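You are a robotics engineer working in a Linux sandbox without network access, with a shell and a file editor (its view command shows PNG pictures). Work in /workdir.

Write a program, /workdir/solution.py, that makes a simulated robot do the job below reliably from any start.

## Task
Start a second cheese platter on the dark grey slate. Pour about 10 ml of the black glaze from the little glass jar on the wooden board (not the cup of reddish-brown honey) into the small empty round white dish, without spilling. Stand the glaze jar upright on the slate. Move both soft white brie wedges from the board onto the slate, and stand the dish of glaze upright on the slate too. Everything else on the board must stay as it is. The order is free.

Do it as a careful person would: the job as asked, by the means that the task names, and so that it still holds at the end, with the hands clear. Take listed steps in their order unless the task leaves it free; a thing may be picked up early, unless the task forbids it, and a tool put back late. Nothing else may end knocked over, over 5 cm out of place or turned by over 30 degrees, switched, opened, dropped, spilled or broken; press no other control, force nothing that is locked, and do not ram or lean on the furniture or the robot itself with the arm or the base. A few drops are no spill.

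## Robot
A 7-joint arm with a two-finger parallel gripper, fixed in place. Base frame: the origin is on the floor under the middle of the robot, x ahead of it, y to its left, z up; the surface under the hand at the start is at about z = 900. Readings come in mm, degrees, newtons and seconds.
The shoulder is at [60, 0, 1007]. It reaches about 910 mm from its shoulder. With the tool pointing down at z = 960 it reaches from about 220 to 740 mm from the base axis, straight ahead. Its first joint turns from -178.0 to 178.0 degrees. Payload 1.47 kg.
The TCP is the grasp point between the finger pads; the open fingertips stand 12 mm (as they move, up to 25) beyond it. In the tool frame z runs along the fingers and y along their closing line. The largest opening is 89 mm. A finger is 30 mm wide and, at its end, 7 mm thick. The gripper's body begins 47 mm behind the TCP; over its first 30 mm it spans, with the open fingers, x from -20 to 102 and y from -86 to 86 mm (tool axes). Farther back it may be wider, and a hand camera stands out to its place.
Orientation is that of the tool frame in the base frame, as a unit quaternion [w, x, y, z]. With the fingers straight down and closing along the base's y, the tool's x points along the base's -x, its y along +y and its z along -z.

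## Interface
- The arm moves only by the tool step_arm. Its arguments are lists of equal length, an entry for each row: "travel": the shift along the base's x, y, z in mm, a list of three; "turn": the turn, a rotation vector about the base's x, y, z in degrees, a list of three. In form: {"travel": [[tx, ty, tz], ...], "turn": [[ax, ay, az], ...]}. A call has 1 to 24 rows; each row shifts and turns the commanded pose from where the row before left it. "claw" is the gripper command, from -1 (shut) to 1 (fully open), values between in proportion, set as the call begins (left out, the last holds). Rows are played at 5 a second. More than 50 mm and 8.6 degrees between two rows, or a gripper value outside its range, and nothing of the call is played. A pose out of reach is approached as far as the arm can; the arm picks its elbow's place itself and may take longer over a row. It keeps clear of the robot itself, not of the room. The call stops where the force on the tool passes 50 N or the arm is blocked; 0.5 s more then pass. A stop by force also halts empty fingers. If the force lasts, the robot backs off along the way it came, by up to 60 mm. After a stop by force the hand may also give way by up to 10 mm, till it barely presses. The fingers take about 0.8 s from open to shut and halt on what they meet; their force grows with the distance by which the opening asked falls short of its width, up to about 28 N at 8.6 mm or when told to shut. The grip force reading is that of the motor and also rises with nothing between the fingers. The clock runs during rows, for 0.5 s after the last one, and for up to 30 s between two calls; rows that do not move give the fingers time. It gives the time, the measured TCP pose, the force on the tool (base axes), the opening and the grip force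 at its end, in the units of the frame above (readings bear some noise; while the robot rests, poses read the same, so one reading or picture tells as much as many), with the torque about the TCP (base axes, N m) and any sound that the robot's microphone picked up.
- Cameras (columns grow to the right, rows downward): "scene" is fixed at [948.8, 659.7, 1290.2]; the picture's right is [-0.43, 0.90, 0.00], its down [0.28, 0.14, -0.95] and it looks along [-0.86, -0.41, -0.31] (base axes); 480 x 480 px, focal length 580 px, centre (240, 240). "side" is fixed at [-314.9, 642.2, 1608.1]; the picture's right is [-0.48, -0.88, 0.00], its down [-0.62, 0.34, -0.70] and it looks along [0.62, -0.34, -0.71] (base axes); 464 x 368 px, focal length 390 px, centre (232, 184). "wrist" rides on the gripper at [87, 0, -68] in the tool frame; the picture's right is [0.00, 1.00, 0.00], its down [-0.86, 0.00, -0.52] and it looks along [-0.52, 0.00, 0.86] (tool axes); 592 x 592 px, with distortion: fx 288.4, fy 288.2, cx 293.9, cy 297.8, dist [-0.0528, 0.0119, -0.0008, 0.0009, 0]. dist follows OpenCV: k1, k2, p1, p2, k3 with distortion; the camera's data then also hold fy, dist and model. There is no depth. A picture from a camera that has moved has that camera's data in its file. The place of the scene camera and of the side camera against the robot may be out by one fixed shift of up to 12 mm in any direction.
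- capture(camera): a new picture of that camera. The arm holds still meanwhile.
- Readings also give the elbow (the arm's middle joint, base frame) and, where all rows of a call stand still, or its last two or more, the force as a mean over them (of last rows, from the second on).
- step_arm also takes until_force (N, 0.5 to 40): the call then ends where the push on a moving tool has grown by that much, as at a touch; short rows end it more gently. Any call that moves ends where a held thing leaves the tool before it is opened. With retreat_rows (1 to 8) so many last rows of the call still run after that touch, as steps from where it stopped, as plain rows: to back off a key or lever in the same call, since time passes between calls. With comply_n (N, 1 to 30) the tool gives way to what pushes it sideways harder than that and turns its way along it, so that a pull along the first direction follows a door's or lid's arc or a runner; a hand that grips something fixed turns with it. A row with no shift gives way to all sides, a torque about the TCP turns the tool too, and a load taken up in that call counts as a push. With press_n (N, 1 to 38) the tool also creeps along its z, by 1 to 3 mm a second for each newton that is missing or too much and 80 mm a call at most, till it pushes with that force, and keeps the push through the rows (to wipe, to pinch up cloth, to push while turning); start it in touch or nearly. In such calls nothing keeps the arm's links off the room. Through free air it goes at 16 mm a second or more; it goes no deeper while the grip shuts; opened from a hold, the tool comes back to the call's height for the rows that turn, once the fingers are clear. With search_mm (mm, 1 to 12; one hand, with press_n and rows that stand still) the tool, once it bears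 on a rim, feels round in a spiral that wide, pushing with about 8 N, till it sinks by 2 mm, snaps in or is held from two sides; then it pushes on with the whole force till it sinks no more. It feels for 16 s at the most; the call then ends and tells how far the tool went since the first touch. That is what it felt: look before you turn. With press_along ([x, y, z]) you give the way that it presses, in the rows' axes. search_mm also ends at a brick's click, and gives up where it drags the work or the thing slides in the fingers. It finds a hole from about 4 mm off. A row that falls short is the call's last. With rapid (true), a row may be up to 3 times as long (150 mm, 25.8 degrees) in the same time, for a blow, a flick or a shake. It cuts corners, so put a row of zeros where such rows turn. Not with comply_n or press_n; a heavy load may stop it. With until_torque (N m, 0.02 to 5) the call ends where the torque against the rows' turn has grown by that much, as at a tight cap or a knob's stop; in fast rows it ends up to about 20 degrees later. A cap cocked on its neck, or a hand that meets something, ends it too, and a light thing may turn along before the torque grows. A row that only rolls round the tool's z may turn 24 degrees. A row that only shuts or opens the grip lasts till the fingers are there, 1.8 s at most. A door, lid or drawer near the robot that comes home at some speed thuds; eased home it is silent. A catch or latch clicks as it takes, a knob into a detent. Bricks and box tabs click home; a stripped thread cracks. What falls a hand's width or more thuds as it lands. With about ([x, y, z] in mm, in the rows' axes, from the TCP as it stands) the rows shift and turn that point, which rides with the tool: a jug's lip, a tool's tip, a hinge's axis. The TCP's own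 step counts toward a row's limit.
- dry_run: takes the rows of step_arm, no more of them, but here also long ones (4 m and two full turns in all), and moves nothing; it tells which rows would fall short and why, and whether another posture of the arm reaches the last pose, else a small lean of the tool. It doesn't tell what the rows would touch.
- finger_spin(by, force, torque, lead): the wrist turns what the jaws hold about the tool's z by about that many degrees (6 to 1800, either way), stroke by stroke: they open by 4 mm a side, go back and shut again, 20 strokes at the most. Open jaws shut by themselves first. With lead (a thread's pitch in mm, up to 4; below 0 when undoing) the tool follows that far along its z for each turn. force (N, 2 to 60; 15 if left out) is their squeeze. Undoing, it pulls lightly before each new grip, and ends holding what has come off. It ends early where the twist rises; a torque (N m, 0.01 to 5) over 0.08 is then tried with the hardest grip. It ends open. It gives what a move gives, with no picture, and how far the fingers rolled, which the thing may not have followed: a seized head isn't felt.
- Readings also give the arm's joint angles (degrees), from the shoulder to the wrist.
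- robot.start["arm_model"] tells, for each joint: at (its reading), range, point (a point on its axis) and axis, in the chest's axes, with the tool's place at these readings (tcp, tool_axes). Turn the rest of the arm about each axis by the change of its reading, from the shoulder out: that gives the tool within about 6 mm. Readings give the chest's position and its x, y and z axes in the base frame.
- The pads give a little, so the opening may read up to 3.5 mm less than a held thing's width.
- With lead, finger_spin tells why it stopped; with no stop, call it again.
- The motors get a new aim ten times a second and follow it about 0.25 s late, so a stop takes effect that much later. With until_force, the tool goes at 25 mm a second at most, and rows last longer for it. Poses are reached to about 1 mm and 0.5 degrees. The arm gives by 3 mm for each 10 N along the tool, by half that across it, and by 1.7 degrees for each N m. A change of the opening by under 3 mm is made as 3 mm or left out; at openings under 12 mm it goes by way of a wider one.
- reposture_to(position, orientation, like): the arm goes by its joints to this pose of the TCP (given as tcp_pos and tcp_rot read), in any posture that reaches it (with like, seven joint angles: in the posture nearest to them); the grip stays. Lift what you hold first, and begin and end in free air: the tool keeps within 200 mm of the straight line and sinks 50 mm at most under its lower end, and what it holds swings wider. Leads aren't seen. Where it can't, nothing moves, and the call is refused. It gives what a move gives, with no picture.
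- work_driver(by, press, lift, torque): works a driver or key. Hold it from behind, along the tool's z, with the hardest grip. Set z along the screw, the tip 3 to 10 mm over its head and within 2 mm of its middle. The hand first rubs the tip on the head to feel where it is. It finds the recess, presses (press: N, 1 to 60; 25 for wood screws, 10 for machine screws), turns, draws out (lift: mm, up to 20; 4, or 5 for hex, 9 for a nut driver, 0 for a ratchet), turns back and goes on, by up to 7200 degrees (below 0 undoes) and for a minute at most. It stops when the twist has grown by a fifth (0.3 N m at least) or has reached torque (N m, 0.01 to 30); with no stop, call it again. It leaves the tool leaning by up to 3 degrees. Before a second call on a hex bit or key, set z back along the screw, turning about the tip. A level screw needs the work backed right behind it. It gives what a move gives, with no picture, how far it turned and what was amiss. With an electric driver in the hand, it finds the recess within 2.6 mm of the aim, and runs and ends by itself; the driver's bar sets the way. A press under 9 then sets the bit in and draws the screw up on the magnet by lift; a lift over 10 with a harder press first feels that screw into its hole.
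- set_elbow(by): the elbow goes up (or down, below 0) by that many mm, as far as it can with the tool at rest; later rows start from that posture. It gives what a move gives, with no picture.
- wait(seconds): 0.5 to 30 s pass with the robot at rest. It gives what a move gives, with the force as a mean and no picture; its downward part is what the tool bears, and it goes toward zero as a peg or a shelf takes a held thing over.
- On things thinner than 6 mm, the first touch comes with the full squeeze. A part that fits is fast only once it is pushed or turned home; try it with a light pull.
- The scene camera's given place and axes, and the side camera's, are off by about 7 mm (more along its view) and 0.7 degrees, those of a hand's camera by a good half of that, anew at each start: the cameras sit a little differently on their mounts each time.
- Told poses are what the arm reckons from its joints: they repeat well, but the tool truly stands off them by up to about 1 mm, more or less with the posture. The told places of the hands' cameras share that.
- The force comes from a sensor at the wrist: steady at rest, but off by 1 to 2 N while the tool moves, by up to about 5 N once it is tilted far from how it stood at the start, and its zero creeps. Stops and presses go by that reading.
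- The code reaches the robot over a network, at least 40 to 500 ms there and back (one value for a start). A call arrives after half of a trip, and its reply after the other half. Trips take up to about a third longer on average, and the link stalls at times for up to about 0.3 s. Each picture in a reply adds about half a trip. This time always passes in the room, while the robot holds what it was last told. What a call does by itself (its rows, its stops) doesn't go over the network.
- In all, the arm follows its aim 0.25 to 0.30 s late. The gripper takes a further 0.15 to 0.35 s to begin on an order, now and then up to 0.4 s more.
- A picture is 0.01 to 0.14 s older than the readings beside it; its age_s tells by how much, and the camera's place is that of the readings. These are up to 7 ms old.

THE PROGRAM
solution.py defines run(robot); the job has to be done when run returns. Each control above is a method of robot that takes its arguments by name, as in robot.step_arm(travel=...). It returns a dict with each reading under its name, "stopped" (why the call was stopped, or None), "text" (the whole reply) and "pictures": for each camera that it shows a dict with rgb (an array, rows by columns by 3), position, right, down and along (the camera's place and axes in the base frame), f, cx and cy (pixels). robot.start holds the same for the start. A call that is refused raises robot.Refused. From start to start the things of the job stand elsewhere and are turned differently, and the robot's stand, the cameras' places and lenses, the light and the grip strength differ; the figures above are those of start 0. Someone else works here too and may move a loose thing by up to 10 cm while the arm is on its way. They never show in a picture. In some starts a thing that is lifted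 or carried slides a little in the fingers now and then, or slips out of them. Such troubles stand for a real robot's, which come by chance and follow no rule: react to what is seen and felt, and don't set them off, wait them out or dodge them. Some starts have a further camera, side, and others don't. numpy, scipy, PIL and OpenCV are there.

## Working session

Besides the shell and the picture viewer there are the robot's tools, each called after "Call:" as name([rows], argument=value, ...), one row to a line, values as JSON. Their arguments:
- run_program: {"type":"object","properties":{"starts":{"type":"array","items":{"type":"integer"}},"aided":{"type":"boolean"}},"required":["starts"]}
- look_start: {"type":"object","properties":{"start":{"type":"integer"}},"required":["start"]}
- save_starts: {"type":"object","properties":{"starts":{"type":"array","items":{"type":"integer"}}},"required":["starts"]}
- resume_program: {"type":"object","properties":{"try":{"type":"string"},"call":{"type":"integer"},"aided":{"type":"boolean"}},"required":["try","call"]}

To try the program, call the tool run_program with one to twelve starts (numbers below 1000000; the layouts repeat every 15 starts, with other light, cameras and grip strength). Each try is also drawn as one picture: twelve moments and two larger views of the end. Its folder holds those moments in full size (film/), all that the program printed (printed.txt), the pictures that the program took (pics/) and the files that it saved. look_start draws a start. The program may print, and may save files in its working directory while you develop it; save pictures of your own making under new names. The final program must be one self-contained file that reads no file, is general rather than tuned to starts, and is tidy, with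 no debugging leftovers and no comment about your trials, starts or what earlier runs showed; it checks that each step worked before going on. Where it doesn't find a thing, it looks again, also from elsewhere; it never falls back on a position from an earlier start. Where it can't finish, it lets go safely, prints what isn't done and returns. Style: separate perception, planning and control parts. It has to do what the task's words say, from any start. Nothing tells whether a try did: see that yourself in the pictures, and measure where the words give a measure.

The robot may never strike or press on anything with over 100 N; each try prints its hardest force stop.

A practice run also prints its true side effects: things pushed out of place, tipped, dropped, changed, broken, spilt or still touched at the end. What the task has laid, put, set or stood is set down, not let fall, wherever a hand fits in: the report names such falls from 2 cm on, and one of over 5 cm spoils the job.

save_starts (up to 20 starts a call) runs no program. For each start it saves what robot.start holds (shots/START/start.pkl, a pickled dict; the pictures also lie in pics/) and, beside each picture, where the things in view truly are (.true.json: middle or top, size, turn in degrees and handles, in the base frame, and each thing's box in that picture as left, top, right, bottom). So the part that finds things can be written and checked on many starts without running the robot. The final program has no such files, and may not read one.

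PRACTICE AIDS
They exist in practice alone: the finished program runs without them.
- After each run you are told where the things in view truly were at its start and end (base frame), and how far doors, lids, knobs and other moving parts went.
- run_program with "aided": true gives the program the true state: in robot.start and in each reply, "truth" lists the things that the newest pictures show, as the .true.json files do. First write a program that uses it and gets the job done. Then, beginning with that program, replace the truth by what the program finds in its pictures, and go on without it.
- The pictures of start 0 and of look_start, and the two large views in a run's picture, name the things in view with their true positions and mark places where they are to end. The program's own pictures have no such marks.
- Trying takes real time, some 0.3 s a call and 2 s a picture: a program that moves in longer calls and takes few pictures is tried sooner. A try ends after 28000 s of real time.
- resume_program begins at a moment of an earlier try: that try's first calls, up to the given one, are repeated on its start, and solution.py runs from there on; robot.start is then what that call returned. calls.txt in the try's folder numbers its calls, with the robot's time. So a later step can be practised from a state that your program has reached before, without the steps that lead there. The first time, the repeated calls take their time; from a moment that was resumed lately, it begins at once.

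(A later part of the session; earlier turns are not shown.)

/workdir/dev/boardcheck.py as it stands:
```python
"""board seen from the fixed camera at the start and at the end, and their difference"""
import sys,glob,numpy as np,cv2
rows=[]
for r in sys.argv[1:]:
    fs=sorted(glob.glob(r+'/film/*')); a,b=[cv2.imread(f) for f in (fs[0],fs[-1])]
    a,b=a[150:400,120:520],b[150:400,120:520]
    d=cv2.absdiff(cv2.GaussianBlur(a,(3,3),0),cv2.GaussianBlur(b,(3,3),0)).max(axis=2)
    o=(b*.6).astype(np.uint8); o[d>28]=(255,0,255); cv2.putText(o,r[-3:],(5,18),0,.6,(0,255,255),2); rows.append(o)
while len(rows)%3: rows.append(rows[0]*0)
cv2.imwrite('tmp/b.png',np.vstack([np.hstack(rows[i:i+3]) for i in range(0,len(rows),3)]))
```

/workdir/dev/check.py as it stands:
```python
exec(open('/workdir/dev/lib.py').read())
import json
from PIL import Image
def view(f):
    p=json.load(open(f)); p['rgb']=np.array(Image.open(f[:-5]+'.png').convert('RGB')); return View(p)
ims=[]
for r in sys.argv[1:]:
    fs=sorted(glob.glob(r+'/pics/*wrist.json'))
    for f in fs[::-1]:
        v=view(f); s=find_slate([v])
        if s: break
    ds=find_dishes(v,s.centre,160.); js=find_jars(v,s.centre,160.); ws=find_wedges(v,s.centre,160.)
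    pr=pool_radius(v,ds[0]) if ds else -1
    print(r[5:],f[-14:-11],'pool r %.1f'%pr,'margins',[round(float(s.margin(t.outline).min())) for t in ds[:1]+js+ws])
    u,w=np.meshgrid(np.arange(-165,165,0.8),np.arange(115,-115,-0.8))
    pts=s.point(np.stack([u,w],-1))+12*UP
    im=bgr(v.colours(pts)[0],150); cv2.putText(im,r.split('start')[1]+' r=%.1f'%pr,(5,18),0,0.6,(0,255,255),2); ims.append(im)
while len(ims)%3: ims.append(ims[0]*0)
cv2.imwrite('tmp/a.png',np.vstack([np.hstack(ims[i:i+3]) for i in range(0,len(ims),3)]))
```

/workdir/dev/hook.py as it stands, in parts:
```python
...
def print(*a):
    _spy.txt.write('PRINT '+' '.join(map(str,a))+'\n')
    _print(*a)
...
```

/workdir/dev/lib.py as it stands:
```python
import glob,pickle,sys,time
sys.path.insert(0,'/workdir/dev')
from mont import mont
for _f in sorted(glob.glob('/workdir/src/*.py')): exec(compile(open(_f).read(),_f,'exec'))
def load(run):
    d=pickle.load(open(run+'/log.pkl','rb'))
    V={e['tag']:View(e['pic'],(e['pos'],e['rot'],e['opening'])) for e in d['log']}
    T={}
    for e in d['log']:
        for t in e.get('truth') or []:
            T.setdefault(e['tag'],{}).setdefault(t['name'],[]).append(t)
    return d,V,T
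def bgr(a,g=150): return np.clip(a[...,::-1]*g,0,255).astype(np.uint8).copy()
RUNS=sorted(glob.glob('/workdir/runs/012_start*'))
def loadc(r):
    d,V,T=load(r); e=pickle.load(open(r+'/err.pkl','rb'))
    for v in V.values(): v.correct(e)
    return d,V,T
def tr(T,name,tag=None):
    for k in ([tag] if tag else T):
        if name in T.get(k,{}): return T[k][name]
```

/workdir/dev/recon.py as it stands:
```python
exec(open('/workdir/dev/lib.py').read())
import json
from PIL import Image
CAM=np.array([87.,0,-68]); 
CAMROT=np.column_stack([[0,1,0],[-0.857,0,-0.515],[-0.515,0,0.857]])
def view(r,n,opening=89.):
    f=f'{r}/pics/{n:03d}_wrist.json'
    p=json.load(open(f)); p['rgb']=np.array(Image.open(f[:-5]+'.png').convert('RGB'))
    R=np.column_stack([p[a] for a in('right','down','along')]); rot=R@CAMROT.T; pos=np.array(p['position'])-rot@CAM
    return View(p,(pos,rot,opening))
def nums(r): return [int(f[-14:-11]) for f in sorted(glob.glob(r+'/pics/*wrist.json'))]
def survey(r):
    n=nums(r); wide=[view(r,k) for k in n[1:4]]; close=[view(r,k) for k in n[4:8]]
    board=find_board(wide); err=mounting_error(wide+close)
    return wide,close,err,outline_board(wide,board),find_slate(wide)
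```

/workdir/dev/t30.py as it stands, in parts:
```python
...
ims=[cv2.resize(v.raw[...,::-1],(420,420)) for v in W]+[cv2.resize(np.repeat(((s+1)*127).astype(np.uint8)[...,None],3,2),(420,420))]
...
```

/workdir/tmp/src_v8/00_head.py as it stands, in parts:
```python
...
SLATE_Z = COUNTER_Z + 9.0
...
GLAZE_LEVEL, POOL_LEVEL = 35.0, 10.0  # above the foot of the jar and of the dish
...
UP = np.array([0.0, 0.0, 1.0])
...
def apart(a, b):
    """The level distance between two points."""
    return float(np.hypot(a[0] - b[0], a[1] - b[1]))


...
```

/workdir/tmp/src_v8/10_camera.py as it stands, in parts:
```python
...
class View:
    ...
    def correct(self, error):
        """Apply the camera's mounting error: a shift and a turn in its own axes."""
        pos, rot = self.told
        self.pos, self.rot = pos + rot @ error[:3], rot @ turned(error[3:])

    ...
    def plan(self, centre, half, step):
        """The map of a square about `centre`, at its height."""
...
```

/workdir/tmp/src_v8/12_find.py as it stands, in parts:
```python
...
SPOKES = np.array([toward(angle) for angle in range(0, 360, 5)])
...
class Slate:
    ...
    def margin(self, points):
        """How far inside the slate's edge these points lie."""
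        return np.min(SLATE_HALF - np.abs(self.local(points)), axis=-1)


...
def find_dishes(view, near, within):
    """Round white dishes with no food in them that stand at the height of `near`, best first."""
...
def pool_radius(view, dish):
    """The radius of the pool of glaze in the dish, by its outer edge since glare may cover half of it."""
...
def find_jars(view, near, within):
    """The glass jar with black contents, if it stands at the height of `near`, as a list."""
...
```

View /workdir/tmp/a.png

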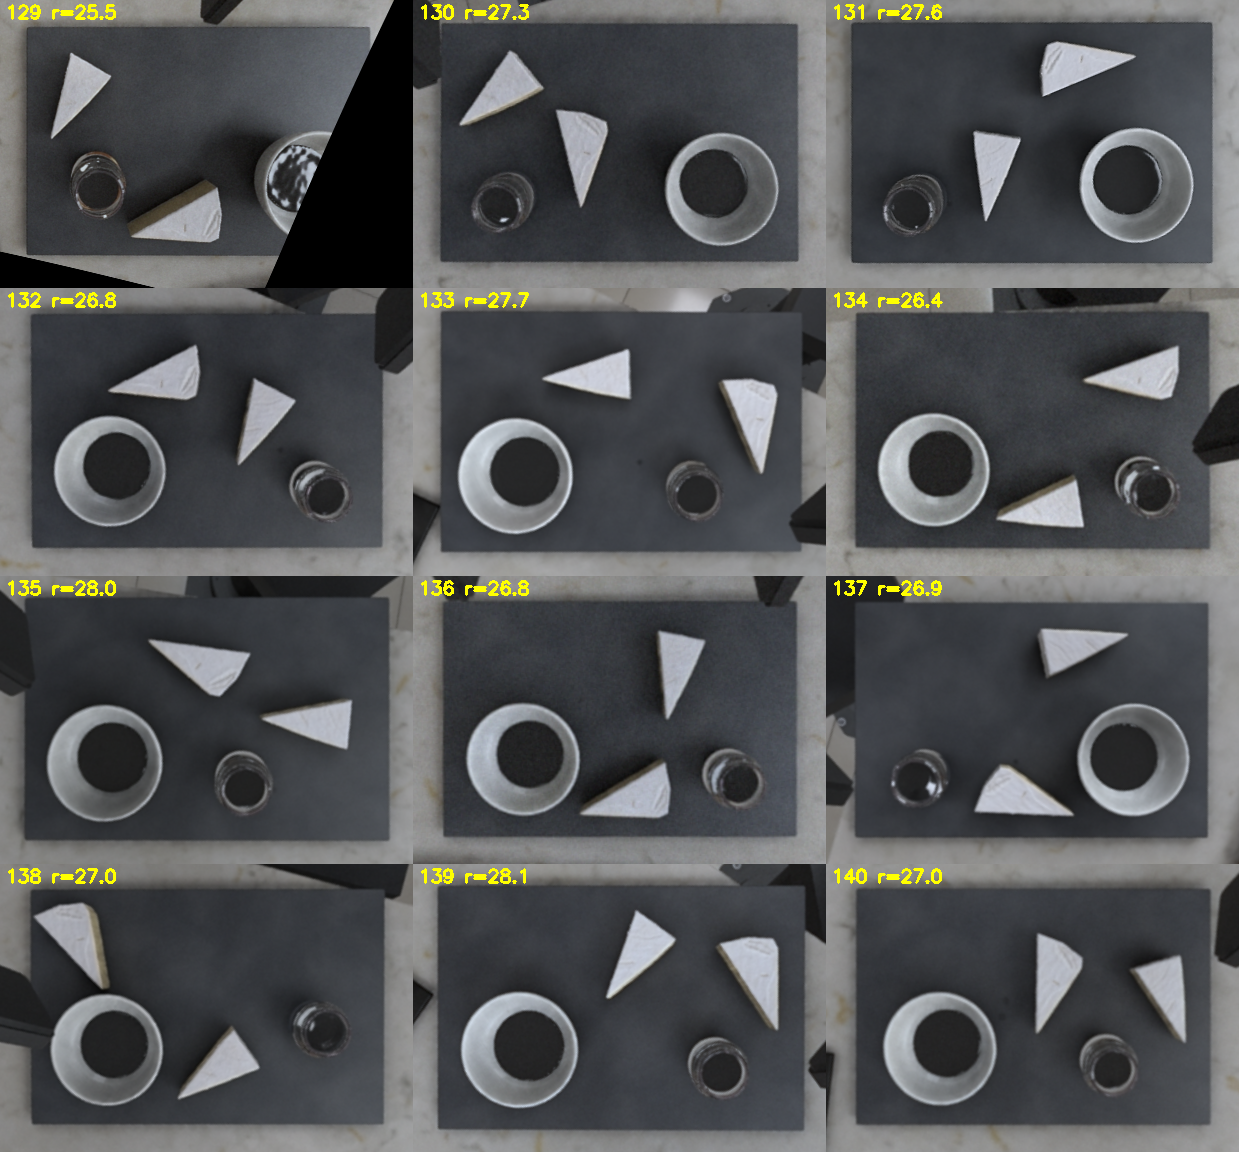

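View /workdir/tmp/b.png

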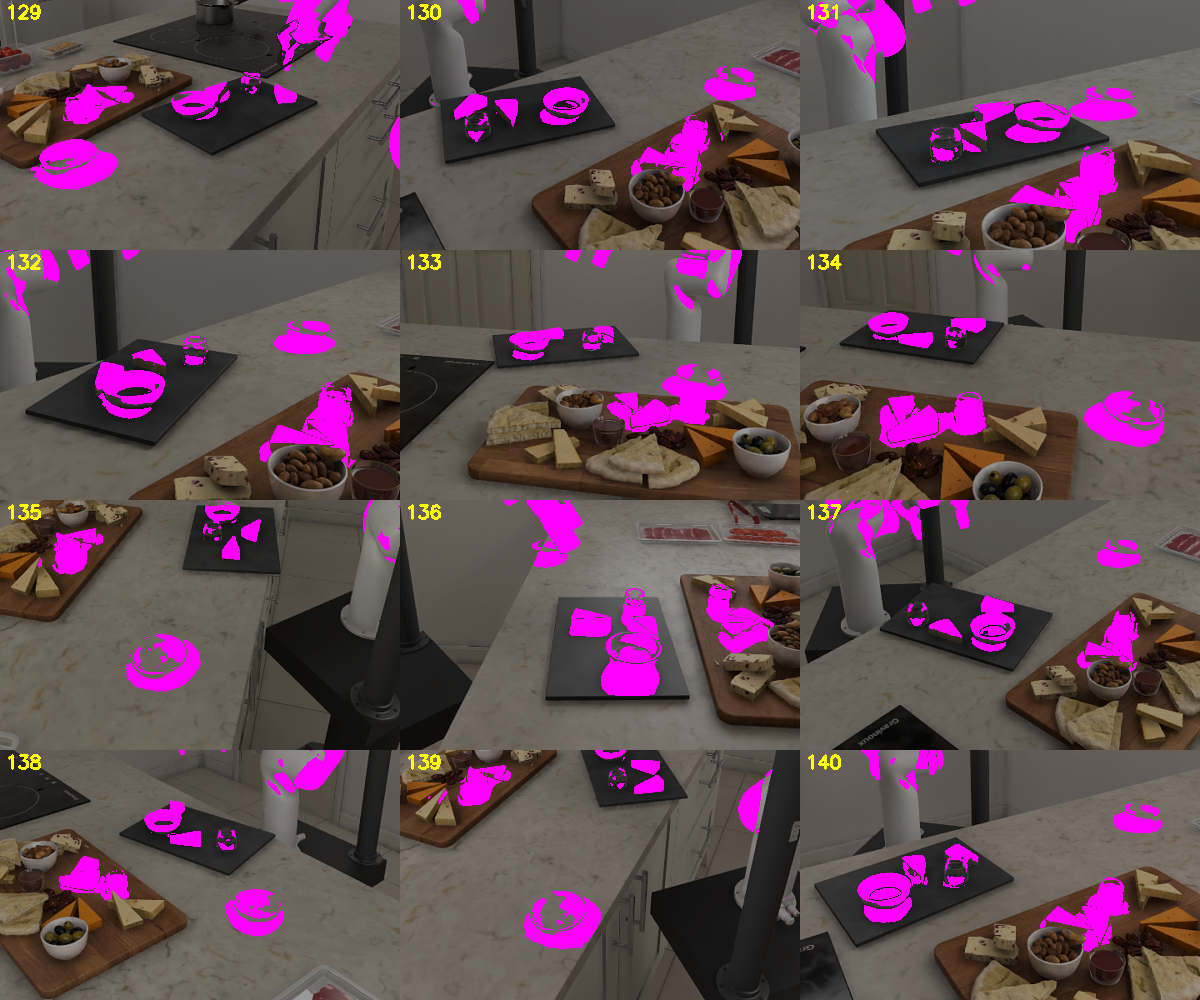

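```bash
cd /workdir && cat > tmp/z.py <<'P'
exec(open('/workdir/dev/recon.py').read())
r='runs/036_start129'
wide,close,err,board,slate=survey(r)
for n in nums(r)[-9:]:
    v=view(r,n); v.correct(err); ds=find_dishes(v,slate.centre,160.)
    if ds: print(n,round(pool_radius(v,ds[0]),1))
rows=[]
for s,(x,y) in ((130,(120+330,150+115)),(135,(120+42,150+75)),(139,(120+38,150+58))):
    fs=sorted(glob.glob(f'runs/036_start{s}/film/*'))
    rows.append(np.vstack([cv2.resize(cv2.imread(f)[y-40:y+40,x-40:x+50],None,fx=4.5,fy=4.5,interpolation=cv2.INTER_CUBIC) for f in (fs[0],fs[-1])]))
cv2.imwrite('tmp/c.png',np.hstack(rows))
P
python tmp/z.py; ls -d runs/0{29,30,31,32,33}_* | tr '\n' ' '; python dev/boardcheck.py runs/035_start*
```

```text
184 27.5
226 27.6
270 27.5
272 25.9
runs/029_start105 runs/029_start106 runs/029_start107 runs/029_start109 runs/029_start110 runs/029_start111 runs/029_start112 runs/029_start113 runs/029_start114 runs/029_start115 runs/029_start116 runs/030_start105 runs/031_start105 runs/032_start105 runs/033_start105 
```

View /workdir/tmp/c.png

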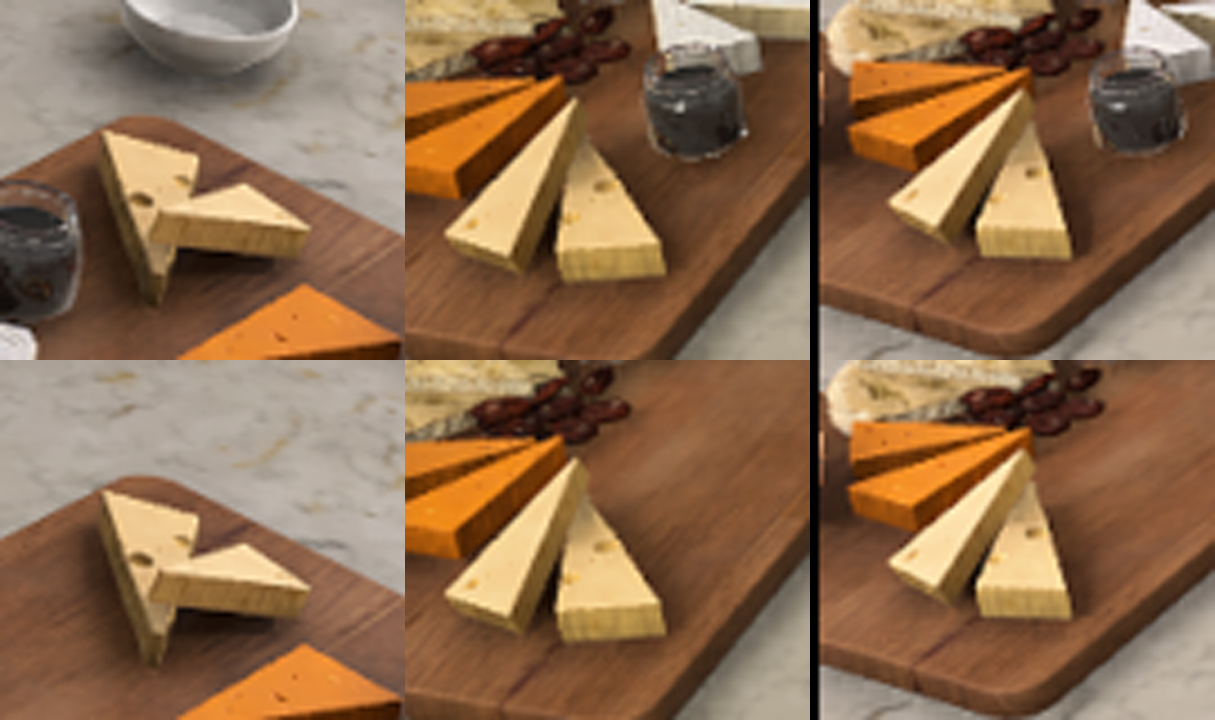

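View /workdir/tmp/b.png

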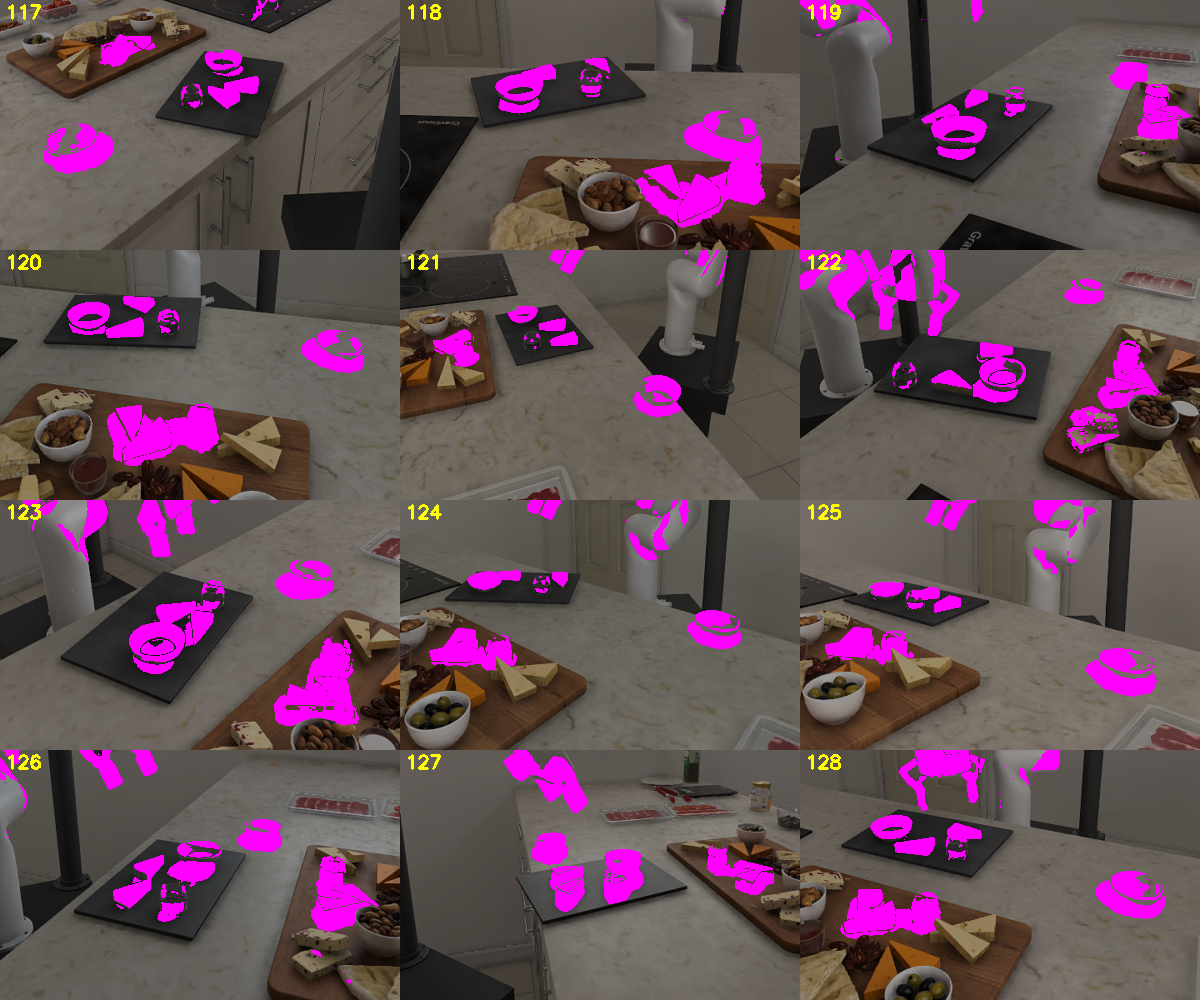

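```bash
cd /workdir && ls -d runs/028_* | tr '\n' ' '; python dev/boardcheck.py runs/028_start* runs/029_start*; python -c "
import cv2; a=cv2.imread('tmp/b.png'); h=a.shape[0]//2; import numpy as np; cv2.imwrite('tmp/b.png',cv2.resize(np.hstack([a[:h],a[h:]]),None,fx=.75,fy=.75,interpolation=cv2.INTER_AREA))"; python dev/check.py runs/029_start*
```

```text
runs/028_start100 runs/028_start101 runs/028_start102 runs/028_start103 runs/028_start104 runs/028_start93 runs/028_start94 runs/028_start95 runs/028_start96 runs/028_start97 runs/028_start98 runs/028_start99 029_start105 326 pool r 27.2 margins [28, 36, 42, 21]
029_start106 263 pool r 28.0 margins [26, 33, 24, 19]
029_start107 262 pool r 28.3 margins [28, 32, 25, 22]
029_start109 273 pool r 28.1 margins [25, 31, 32, 26]
029_start110 282 pool r 27.2 margins [27, 36, 27, 30]
029_start111 266 pool r 27.4 margins [30, 35, 31, 31]
029_start112 259 pool r 26.5 margins [24, 34, 33, 36]
029_start113 287 pool r 26.2 margins [30, 36, 19, 53]
029_start114 280 pool r 27.7 margins [31, 25, 30, 27]
029_start115 275 pool r 26.6 margins [27, 35, 31, 60]
029_start116 263 pool r 27.0 margins [28, 34, 46, 23]
```

View /workdir/tmp/b.png

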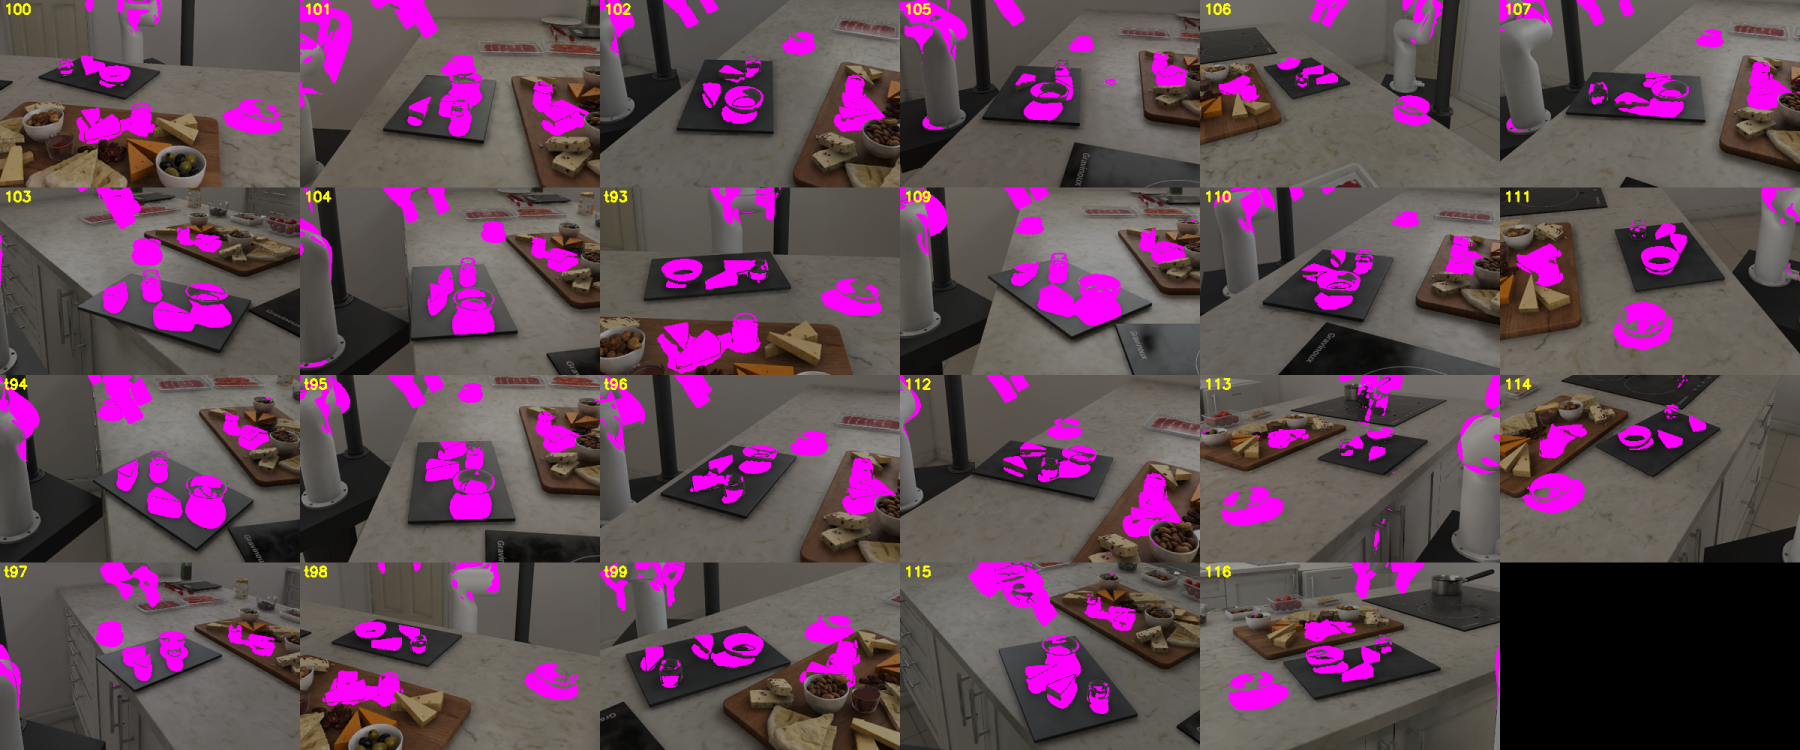

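Call:
run_program(starts=[141,142,143,144,145,146,147,148,149,150,151,152])

```text
start 141: the program ran to its end; ended at 438 s after 214 calls; force stops 0; side effects: none; picture: runs/037_start141/film.png
truly, at the start (base frame, mm): small glaze jar middle [406.0, 543.0, 935.0], turned -45.0 degrees; dip dish middle [161.0, 562.0, 915.0], turned -60.0 degrees; slate top [267.0, 297.0, 909.0], turned -46.0 degrees; brie wedge middle [486.0, 478.0, 926.0]; brie wedge middle [474.0, 525.0, 926.0]; slate middle [267.0, 297.0, 904.0], turned -46.0 degrees
truly, at the end (base frame, mm): small glaze jar middle [343.0, 244.0, 928.0], turned -59.0 degrees; dip dish middle [237.0, 370.0, 924.0], turned -77.0 degrees; slate top [267.0, 297.0, 909.0], turned -45.0 degrees; brie wedge middle [332.0, 318.0, 919.0]; brie wedge middle [225.0, 276.0, 919.0]; slate middle [267.0, 297.0, 904.0], turned -45.0 degrees; cheese crumb middle [511.0, 383.0, 918.0], turned -45.0 degrees; cranberry cheese block middle [547.0, 402.0, 933.0], turned -47.0 degrees; cranberry cheese block middle [570.0, 383.0, 922.0], turned -45.0 degrees; emmental wedge middle [356.0, 595.0, 924.0], turned -45.0 degrees; almond middle [558.0, 463.0, 943.0], turned -64.0 degrees; almond middle [559.0, 467.0, 950.0], turned -107.0 degrees; cashew middle [564.0, 469.0, 959.0], turned 46.0 degrees; almond middle [571.0, 451.0, 951.0], turned 159.0 degrees; almond middle [557.0, 485.0, 959.0], turned 50.0 degrees; almond middle [574.0, 467.0, 957.0], turned 42.0 degrees
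truly, parts that move: hob power key slides from 0 (shut) to 2 (open) mm: -0 at the start, -0 to -0 on the way, -0 at the end
The platter is started.

start 142: the program ran to its end; ended at 617 s after 492 calls; force stops 0; side effects: none; picture: runs/037_start142/film.png
truly, at the start (base frame, mm): small glaze jar middle [441.0, 579.0, 935.0], turned -45.0 degrees; dip dish middle [30.0, 511.0, 915.0], turned -151.0 degrees; slate top [247.0, 392.0, 909.0], turned 56.0 degrees; brie wedge middle [521.0, 514.0, 926.0]; brie wedge middle [509.0, 560.0, 926.0]; slate middle [247.0, 392.0, 904.0], turned 56.0 degrees
truly, at the end (base frame, mm): small glaze jar middle [343.0, 463.0, 928.0], turned -42.0 degrees; dip dish middle [236.0, 407.0, 924.0], turned -176.0 degrees; slate top [247.0, 392.0, 909.0], turned 56.0 degrees; brie wedge middle [271.0, 322.0, 919.0]; brie wedge middle [249.0, 502.0, 919.0]; slate middle [247.0, 392.0, 904.0], turned 56.0 degrees; cheese crumb middle [546.0, 418.0, 918.0], turned -45.0 degrees; emmental wedge middle [391.0, 630.0, 924.0], turned -45.0 degrees; cranberry cheese block middle [582.0, 437.0, 933.0], turned -47.0 degrees; emmental wedge middle [415.0, 657.0, 935.0], turned -44.0 degrees; almond middle [586.0, 504.0, 951.0], turned -92.0 degrees; cranberry cheese block middle [605.0, 419.0, 922.0], turned -45.0 degrees; cashew middle [599.0, 504.0, 959.0], turned 46.0 degrees; almond middle [592.0, 521.0, 959.0], turned 50.0 degrees; almond middle [606.0, 487.0, 951.0], turned 159.0 degrees
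Trying again: the jar has slid in the fingers.
Trying again: the glaze jar is no longer where it was.
Trying again: the glaze jar was not found.
Trying again: the glaze jar was not found.
Trying again: the glaze jar was not found.
Trying again: the glaze jar was not found.
Not done: the glaze is not poured.

start 143: the program ran to its end; ended at 446 s after 246 calls; force stops 0; side effects: none; picture: runs/037_start143/film.png
truly, at the start (base frame, mm): small glaze jar middle [622.0, 97.0, 935.0], turned -90.0 degrees; dip dish middle [413.0, 371.0, 915.0], turned -1.0 degrees; slate top [371.0, -59.0, 909.0], turned 91.0 degrees; brie wedge middle [632.0, -6.0, 926.0]; brie wedge middle [657.0, 36.0, 926.0]; slate middle [371.0, -59.0, 904.0], turned 91.0 degrees
truly, at the end (base frame, mm): small glaze jar middle [415.0, 32.0, 928.0], turned -74.0 degrees; dip dish middle [402.0, -133.0, 924.0], turned -69.0 degrees; slate top [371.0, -59.0, 909.0], turned 91.0 degrees; brie wedge middle [341.0, -41.0, 919.0]; brie wedge middle [432.0, -42.0, 919.0]; slate middle [371.0, -59.0, 904.0], turned 91.0 degrees; cheese crumb middle [582.0, -91.0, 918.0], turned -90.0 degrees; cranberry cheese block middle [621.0, -103.0, 933.0], turned -92.0 degrees; cranberry cheese block middle [624.0, -132.0, 922.0], turned -90.0 degrees; almond middle [671.0, -58.0, 951.0], turned -137.0 degrees; almond middle [673.0, -85.0, 951.0], turned 114.0 degrees; cashew middle [680.0, -67.0, 959.0], turned 1.0 degrees; almond middle [675.0, -65.0, 950.0], turned -152.0 degrees; peanut middle [682.0, -49.0, 952.0], turned -141.0 degrees; almond middle [687.0, -76.0, 957.0], turned -3.0 degrees; peanut middle [686.0, -85.0, 956.0], turned 11.0 degrees
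truly, parts that move: hob power key slides from 0 (shut) to 2 (open) mm: -0 at the start, -0 to -0 on the way, -0 at the end
The platter is started.

start 144: the program ran to its end; ended at 475 s after 259 calls; force stops 0; side effects: none; picture: runs/037_start144/film.png
truly, at the start (base frame, mm): small glaze jar middle [406.0, 543.0, 935.0], turned -45.0 degrees; dip dish middle [250.0, 541.0, 915.0], turned 136.0 degrees; slate top [417.0, 246.0, 909.0], turned -57.0 degrees; brie wedge middle [486.0, 478.0, 926.0]; brie wedge middle [474.0, 525.0, 926.0]; slate middle [417.0, 246.0, 904.0], turned -57.0 degrees
truly, at the end (base frame, mm): small glaze jar middle [492.0, 186.0, 928.0], turned -99.0 degrees; dip dish middle [401.0, 322.0, 924.0], turned 105.0 degrees; slate top [417.0, 246.0, 909.0], turned -57.0 degrees; brie wedge middle [439.0, 132.0, 919.0]; brie wedge middle [476.0, 267.0, 919.0]; slate middle [417.0, 246.0, 904.0], turned -57.0 degrees; cranberry cheese block middle [547.0, 402.0, 933.0], turned -47.0 degrees; cranberry cheese block middle [570.0, 383.0, 922.0], turned -45.0 degrees; almond middle [571.0, 451.0, 951.0], turned 159.0 degrees; almond middle [551.0, 469.0, 951.0], turned -92.0 degrees; peanut middle [587.0, 452.0, 952.0], turned -33.0 degrees; cashew middle [564.0, 469.0, 959.0], turned 46.0 degrees; flatbread wedge middle [636.0, 412.0, 922.0]; peanut middle [580.0, 460.0, 956.0], turned 56.0 degrees; almond middle [574.0, 467.0, 957.0], turned 42.0 degrees; almond middle [557.0, 485.0, 959.0], turned 50.0 degrees
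truly, parts that move: hob power key slides from 0 (shut) to 2 (open) mm: -0 at the start, -0 to -0 on the way, -0 at the end
The platter is started.

start 145: the program ran to its end; ended at 480 s after 249 calls; force stops 0; side effects: none; picture: runs/037_start145/film.png
truly, at the start (base frame, mm): small glaze jar middle [406.0, 614.0, 935.0], turned -45.0 degrees; dip dish middle [175.0, 723.0, 915.0], turned -134.0 degrees; slate top [347.0, 296.0, 909.0], turned 118.0 degrees; brie wedge middle [486.0, 549.0, 926.0]; brie wedge middle [474.0, 595.0, 926.0]; slate middle [347.0, 296.0, 904.0], turned 118.0 degrees; cranberry cheese block middle [547.0, 472.0, 933.0], turned -47.0 degrees
truly, at the end (base frame, mm): small glaze jar middle [432.0, 238.0, 928.0], turned -88.0 degrees; dip dish middle [339.0, 376.0, 924.0], turned -169.0 degrees; slate top [347.0, 296.0, 909.0], turned 118.0 degrees; brie wedge middle [352.0, 193.0, 919.0]; brie wedge middle [362.0, 269.0, 919.0]; slate middle [347.0, 296.0, 904.0], turned 118.0 degrees; cheese crumb middle [511.0, 453.0, 918.0], turned -45.0 degrees; cranberry cheese block middle [547.0, 472.0, 933.0], turned -47.0 degrees; cranberry cheese block middle [570.0, 454.0, 922.0], turned -45.0 degrees; cashew middle [564.0, 540.0, 959.0], turned 46.0 degrees; almond middle [559.0, 537.0, 950.0], turned -107.0 degrees; almond middle [574.0, 538.0, 957.0], turned 42.0 degrees; peanut middle [580.0, 531.0, 956.0], turned 56.0 degrees; almond middle [557.0, 556.0, 959.0], turned 50.0 degrees; peanut middle [568.0, 552.0, 962.0], turned 41.0 degrees; peanut middle [590.0, 532.0, 953.0], turned -3.0 degrees
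truly, parts that move: hob power key slides from 0 (shut) to 2 (open) mm: -0 at the start, -0 to -0 on the way, -0 at the end; hob minus key slides from 0 (shut) to 2 (open) mm: -0 at the start, -0 to -0 on the way, -0 at the end
Trying again: the dish is no longer where it was.
The platter is started.

start 146: the program ran to its end; ended at 454 s after 221 calls; force stops 0; side effects: none; picture: runs/037_start146/film.png
truly, at the start (base frame, mm): small glaze jar middle [622.0, 97.0, 935.0], turned -90.0 degrees; dip dish middle [421.0, 340.0, 915.0], turned -134.0 degrees; slate top [405.0, 93.0, 909.0], turned -98.0 degrees; brie wedge middle [632.0, -5.0, 926.0]; brie wedge middle [657.0, 36.0, 926.0]
truly, at the end (base frame, mm): small glaze jar middle [438.0, -2.0, 928.0], turned -100.0 degrees; dip dish middle [443.0, 163.0, 924.0], turned -157.0 degrees; slate top [405.0, 93.0, 909.0], turned -98.0 degrees; brie wedge middle [359.0, 99.0, 919.0]; brie wedge middle [447.0, 73.0, 919.0]; slate middle [405.0, 93.0, 904.0], turned -98.0 degrees; emmental wedge middle [622.0, 169.0, 924.0], turned -90.0 degrees; cheese crumb middle [582.0, -91.0, 918.0], turned -90.0 degrees; emmental wedge middle [659.0, 171.0, 935.0], turned -89.0 degrees; cranberry cheese block middle [621.0, -103.0, 933.0], turned -92.0 degrees; almond middle [671.0, -58.0, 951.0], turned -137.0 degrees; almond middle [675.0, -65.0, 950.0], turned -152.0 degrees; almond middle [687.0, -51.0, 959.0], turned 5.0 degrees; cashew middle [680.0, -67.0, 959.0], turned 1.0 degrees; cranberry cheese block middle [624.0, -132.0, 922.0], turned -90.0 degrees; almond middle [673.0, -85.0, 951.0], turned 114.0 degrees
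The platter is started.

start 147: the program ran to its end; ended at 463 s after 236 calls; force stops 0; side effects: none; picture: runs/037_start147/film.png
truly, at the start (base frame, mm): small glaze jar middle [442.0, 579.0, 935.0], turned -45.0 degrees; dip dish middle [128.0, 605.0, 915.0], turned -104.0 degrees; slate top [317.0, 317.0, 909.0], turned -23.0 degrees; brie wedge middle [521.0, 514.0, 926.0]; brie wedge middle [510.0, 560.0, 926.0]; slate middle [317.0, 317.0, 904.0], turned -23.0 degrees; emmental wedge middle [391.0, 630.0, 924.0], turned -45.0 degrees; emmental wedge middle [415.0, 657.0, 935.0], turned -44.0 degrees
truly, at the end (base frame, mm): small glaze jar middle [251.0, 394.0, 928.0], turned -57.0 degrees; dip dish middle [394.0, 315.0, 924.0], turned -150.0 degrees; slate top [317.0, 317.0, 909.0], turned -23.0 degrees; brie wedge middle [255.0, 327.0, 919.0]; brie wedge middle [299.0, 276.0, 919.0]; slate middle [317.0, 317.0, 904.0], turned -23.0 degrees; cheese crumb middle [546.0, 418.0, 918.0], turned -45.0 degrees; cranberry cheese block middle [583.0, 437.0, 933.0], turned -47.0 degrees; cranberry cheese block middle [606.0, 419.0, 922.0], turned -45.0 degrees; almond middle [586.0, 504.0, 951.0], turned -92.0 degrees; emmental wedge middle [391.0, 630.0, 924.0], turned -45.0 degrees; cashew middle [599.0, 504.0, 959.0], turned 46.0 degrees; almond middle [607.0, 486.0, 951.0], turned 159.0 degrees; almond middle [592.0, 521.0, 959.0], turned 50.0 degrees; almond middle [610.0, 502.0, 957.0], turned 42.0 degrees; peanut middle [615.0, 496.0, 956.0], turned 56.0 degrees
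Trying again: the dish is no longer where it was.
The platter is started.

start 148: the program ran to its end; ended at 454 s after 236 calls; force stops 0; side effects: none; picture: runs/037_start148/film.png
truly, at the start (base frame, mm): small glaze jar middle [671.0, 47.0, 935.0], turned -90.0 degrees; dip dish middle [534.0, 53.0, 915.0], turned 116.0 degrees; slate top [370.0, -254.0, 909.0], turned -65.0 degrees; brie wedge middle [682.0, -56.0, 926.0]; brie wedge middle [706.0, -15.0, 926.0]; slate middle [370.0, -254.0, 904.0], turned -65.0 degrees; cranberry cheese block middle [671.0, -153.0, 933.0], turned -92.0 degrees
truly, at the end (base frame, mm): small glaze jar middle [385.0, -181.0, 928.0], turned -94.0 degrees; dip dish middle [430.0, -307.0, 924.0], turned 68.0 degrees; slate top [370.0, -254.0, 909.0], turned -65.0 degrees; brie wedge middle [329.0, -273.0, 919.0]; brie wedge middle [312.0, -163.0, 919.0]; slate middle [370.0, -254.0, 904.0], turned -65.0 degrees; cheese crumb middle [632.0, -141.0, 918.0], turned -90.0 degrees; cranberry cheese block middle [671.0, -153.0, 933.0], turned -92.0 degrees; cranberry cheese block middle [674.0, -182.0, 922.0], turned -90.0 degrees; almond middle [723.0, -135.0, 951.0], turned 114.0 degrees; cashew middle [730.0, -117.0, 959.0], turned 1.0 degrees; almond middle [725.0, -115.0, 950.0], turned -152.0 degrees; peanut middle [735.0, -146.0, 952.0], turned -78.0 degrees
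The platter is started.

start 149: the program ran to its end; ended at 523 s after 261 calls; force stops 0; side effects: none; picture: runs/037_start149/film.png
truly, at the start (base frame, mm): small glaze jar middle [406.0, 543.0, 935.0], turned -45.0 degrees; dip dish middle [192.0, 655.0, 915.0], turned -8.0 degrees; slate top [336.0, 193.0, 909.0], turned 132.0 degrees; brie wedge middle [486.0, 479.0, 926.0]; brie wedge middle [474.0, 525.0, 926.0]
truly, at the end (base frame, mm): small glaze jar middle [300.0, 281.0, 928.0], turned -46.0 degrees; dip dish middle [405.0, 156.0, 924.0], turned -52.0 degrees; slate top [336.0, 193.0, 909.0], turned 132.0 degrees; brie wedge middle [302.0, 162.0, 919.0]; brie wedge middle [371.0, 245.0, 919.0]; slate middle [336.0, 193.0, 904.0], turned 132.0 degrees; cheese crumb middle [511.0, 383.0, 918.0], turned -45.0 degrees; cranberry cheese block middle [547.0, 402.0, 933.0], turned -47.0 degrees; cranberry cheese block middle [570.0, 383.0, 922.0], turned -45.0 degrees; almond middle [571.0, 451.0, 951.0], turned 159.0 degrees; cashew middle [563.0, 469.0, 959.0], turned 46.0 degrees
truly, parts that move: hob power key slides from 0 (shut) to 2 (open) mm: -0 at the start, -0 to -0 on the way, -0 at the end
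Trying again: the fingers have lost their hold.
The platter is started.

start 150: the program ran to its end; ended at 454 s after 235 calls; force stops 0; side effects: none; picture: runs/037_start150/film.png
truly, at the start (base frame, mm): small glaze jar middle [371.0, 579.0, 935.0], turned -45.0 degrees; dip dish middle [37.0, 535.0, 915.0], turned -28.0 degrees; slate top [316.0, 207.0, 909.0], turned 144.0 degrees; brie wedge middle [451.0, 514.0, 926.0]; brie wedge middle [439.0, 560.0, 926.0]; slate middle [316.0, 207.0, 904.0], turned 144.0 degrees
truly, at the end (base frame, mm): small glaze jar middle [319.0, 261.0, 928.0], turned -61.0 degrees; dip dish middle [393.0, 189.0, 924.0], turned -93.0 degrees; slate top [316.0, 207.0, 909.0], turned 144.0 degrees; brie wedge middle [244.0, 260.0, 919.0]; brie wedge middle [290.0, 171.0, 919.0]; slate middle [316.0, 207.0, 904.0], turned 144.0 degrees; cheese crumb middle [475.0, 418.0, 918.0], turned -45.0 degrees; cranberry cheese block middle [512.0, 437.0, 933.0], turned -47.0 degrees; cranberry cheese block middle [535.0, 419.0, 922.0], turned -45.0 degrees; hob power key middle [669.0, 60.0, 906.0], slid to -0.0 (shut 0.0, open 2.0); almond middle [536.0, 487.0, 951.0], turned 159.0 degrees
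truly, parts that move: hob power key slides from 0 (shut) to 2 (open) mm: -0 at the start, -0 to -0 on the way, -0 at the end; hob minus key slides from 0 (shut) to 2 (open) mm: -0 at the start, -0 to -0 on the way, -0 at the end
The platter is started.

start 151: the program ran to its end; ended at 410 s after 230 calls; force stops 0; side effects: none; picture: runs/037_start151/film.png
truly, at the start (base frame, mm): small glaze jar middle [441.0, 579.0, 935.0], turned -45.0 degrees; dip dish middle [-10.0, 508.0, 915.0], turned 45.0 degrees; slate top [378.0, 360.0, 909.0], turned 140.0 degrees; brie wedge middle [521.0, 514.0, 926.0]; brie wedge middle [509.0, 560.0, 926.0]; slate middle [378.0, 360.0, 904.0], turned 140.0 degrees
truly, at the end (base frame, mm): small glaze jar middle [339.0, 453.0, 928.0], turned -63.0 degrees; dip dish middle [455.0, 332.0, 924.0], turned -10.0 degrees; slate top [378.0, 360.0, 909.0], turned 140.0 degrees; brie wedge middle [316.0, 355.0, 919.0]; brie wedge middle [408.0, 414.0, 919.0]; slate middle [378.0, 360.0, 904.0], turned 140.0 degrees; cheese crumb middle [546.0, 418.0, 918.0], turned -45.0 degrees; cranberry cheese block middle [582.0, 437.0, 933.0], turned -47.0 degrees; cranberry cheese block middle [605.0, 419.0, 922.0], turned -45.0 degrees; almond middle [586.0, 504.0, 951.0], turned -92.0 degrees; cashew middle [599.0, 504.0, 959.0], turned 46.0 degrees; almond middle [594.0, 502.0, 950.0], turned -107.0 degrees; almond middle [606.0, 487.0, 951.0], turned 159.0 degrees; almond middle [592.0, 521.0, 959.0], turned 50.0 degrees; almond middle [610.0, 503.0, 957.0], turned 42.0 degrees; peanut middle [603.0, 516.0, 962.0], turned 41.0 degrees
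The platter is started.

start 152: the program ran to its end; ended at 536 s after 244 calls; force stops 0; side effects: none; picture: runs/037_start152/film.png
truly, at the start (base frame, mm): small glaze jar middle [371.0, 579.0, 935.0], turned -45.0 degrees; dip dish middle [31.0, 658.0, 915.0], turned -131.0 degrees; slate top [303.0, 272.0, 909.0], turned 61.0 degrees; brie wedge middle [451.0, 514.0, 926.0]; brie wedge middle [439.0, 560.0, 926.0]; slate middle [303.0, 272.0, 904.0], turned 61.0 degrees
truly, at the end (base frame, mm): small glaze jar middle [286.0, 178.0, 928.0], turned 151.0 degrees; dip dish middle [364.0, 321.0, 924.0], turned 177.0 degrees; slate top [303.0, 272.0, 909.0], turned 61.0 degrees; brie wedge middle [265.0, 326.0, 919.0]; brie wedge middle [348.0, 229.0, 919.0]; slate middle [303.0, 272.0, 904.0], turned 61.0 degrees; cheese crumb middle [475.0, 418.0, 918.0], turned -45.0 degrees; cranberry cheese block middle [512.0, 437.0, 933.0], turned -47.0 degrees; cranberry cheese block middle [535.0, 419.0, 922.0], turned -45.0 degrees; almond middle [536.0, 486.0, 951.0], turned 159.0 degrees; cashew middle [528.0, 504.0, 959.0], turned 46.0 degrees; almond middle [522.0, 521.0, 959.0], turned 50.0 degrees; almond middle [539.0, 502.0, 957.0], turned 42.0 degrees; peanut middle [545.0, 496.0, 956.0], turned 56.0 degrees; peanut middle [552.0, 487.0, 952.0], turned -33.0 degrees; peanut middle [533.0, 516.0, 962.0], turned 41.0 degrees
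truly, parts that move: hob power key slides from 0 (shut) to 2 (open) mm: -0 at the start, -0 to -0 on the way, -0 at the end; hob minus key slides from 0 (shut) to 2 (open) mm: -0 at the start, -0 to -0 on the way, -0 at the end
The platter is started.
```

```bash
cd /workdir && cat > tmp/z.py <<'P'
exec(open('/workdir/dev/recon.py').read())
r='runs/037_start142'
wide,close,err,board,slate=survey(r)
J=np.array([343,463,SLATE_Z]); ims=[]
print(slate.margin(J+21*SPOKES).min())
for n in nums(r)[10:48]:
    v=view(r,n); v.correct(err)
    js=find_jars(v,J,40.)
    print(n,v.pos.round(),[j.foot.round(1) for j in js],end=' | ')
    if apart(v.pos,J)<130 and n>75 and len(ims)<12:
        p=v.plan(J+GLAZE_LEVEL*UP,50,.33); im=bgr(p.rgb,190); cv2.putText(im,f'{n} {len(js)} z{v.pos[2]:.0f}',(5,18),0,.6,(0,255,255),2); ims.append(im)
while len(ims)%4: ims.append(ims[0]*0)
cv2.imwrite('tmp/b.png',np.vstack([np.hstack(ims[i:i+4]) for i in range(0,len(ims),4)]))
P
python tmp/z.py
```

```text
17.033740926881336
55 [ 237.  368. 1200.] [] | 58 [ 442.  583. 1113.] [] | 67 [ 436.  597. 1099.] [] | 74 [ 436.  597. 1054.] [] | 76 [ 436.  597. 1065.] [] | 80 [ 394.  565. 1064.] [] | 83 [ 366.  522. 1061.] [] | 97 [ 236.  369. 1200.] [] | 101 [ 344.  465. 1111.] [array([343. , 463.8, 909. ])] | 104 [ 346.  467. 1112.] [array([343. , 464.1, 909. ])] | 110 [ 360.  473. 1093.] [] | 114 [ 236.  368. 1200.] [] | 118 [ 345.  466. 1112.] [] | 121 [ 324.  432. 1201.] [] | 123 [ 344.  467. 1112.] [] | 127 [ 344.  467. 1111.] [] | 130 [ 332.  447. 1331.] [array([342.6, 464.5, 909. ])] | 133 [ 344.  467. 1112.] [] | 136 [ 344.  467. 1112.] [] | 140 [ 496.  289. 1332.] [array([342.7, 463.6, 909. ])] | 144 [ 347.  464. 1112.] [array([342.9, 463.7, 909. ])] | 147 [ 345.  467. 1112.] [] | 150 [ 341.  471.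 1112.] [] | 155 [ 118.  520. 1332.] [] | 158 [ 349.  470. 1112.] [] | 162 [ 271.  344. 1331.] [] | 165 [ 397.  223. 1331.] [] | 167 [ 105.  401. 1331.] [] | 170 [ 346.  467. 1112.] [] | 174 [ 325.  433. 1201.] [array([342.7, 464.8, 909. ])] | 176 [ 344.  466. 1112.] [] | 179 [ 345.  467. 1112.] [] | 182 [ 334.  447. 1331.] [array([342.6, 465. , 909. ])] | 185 [ 345.  468. 1112.] [] | 188 [ 345.  467. 1112.] [] | 192 [ 497.  288. 1332.] [array([343.7, 463.6, 909. ])] | 195 [ 349.  463. 1113.] [] | 199 [ 346.  467. 1112.] [] | 
```

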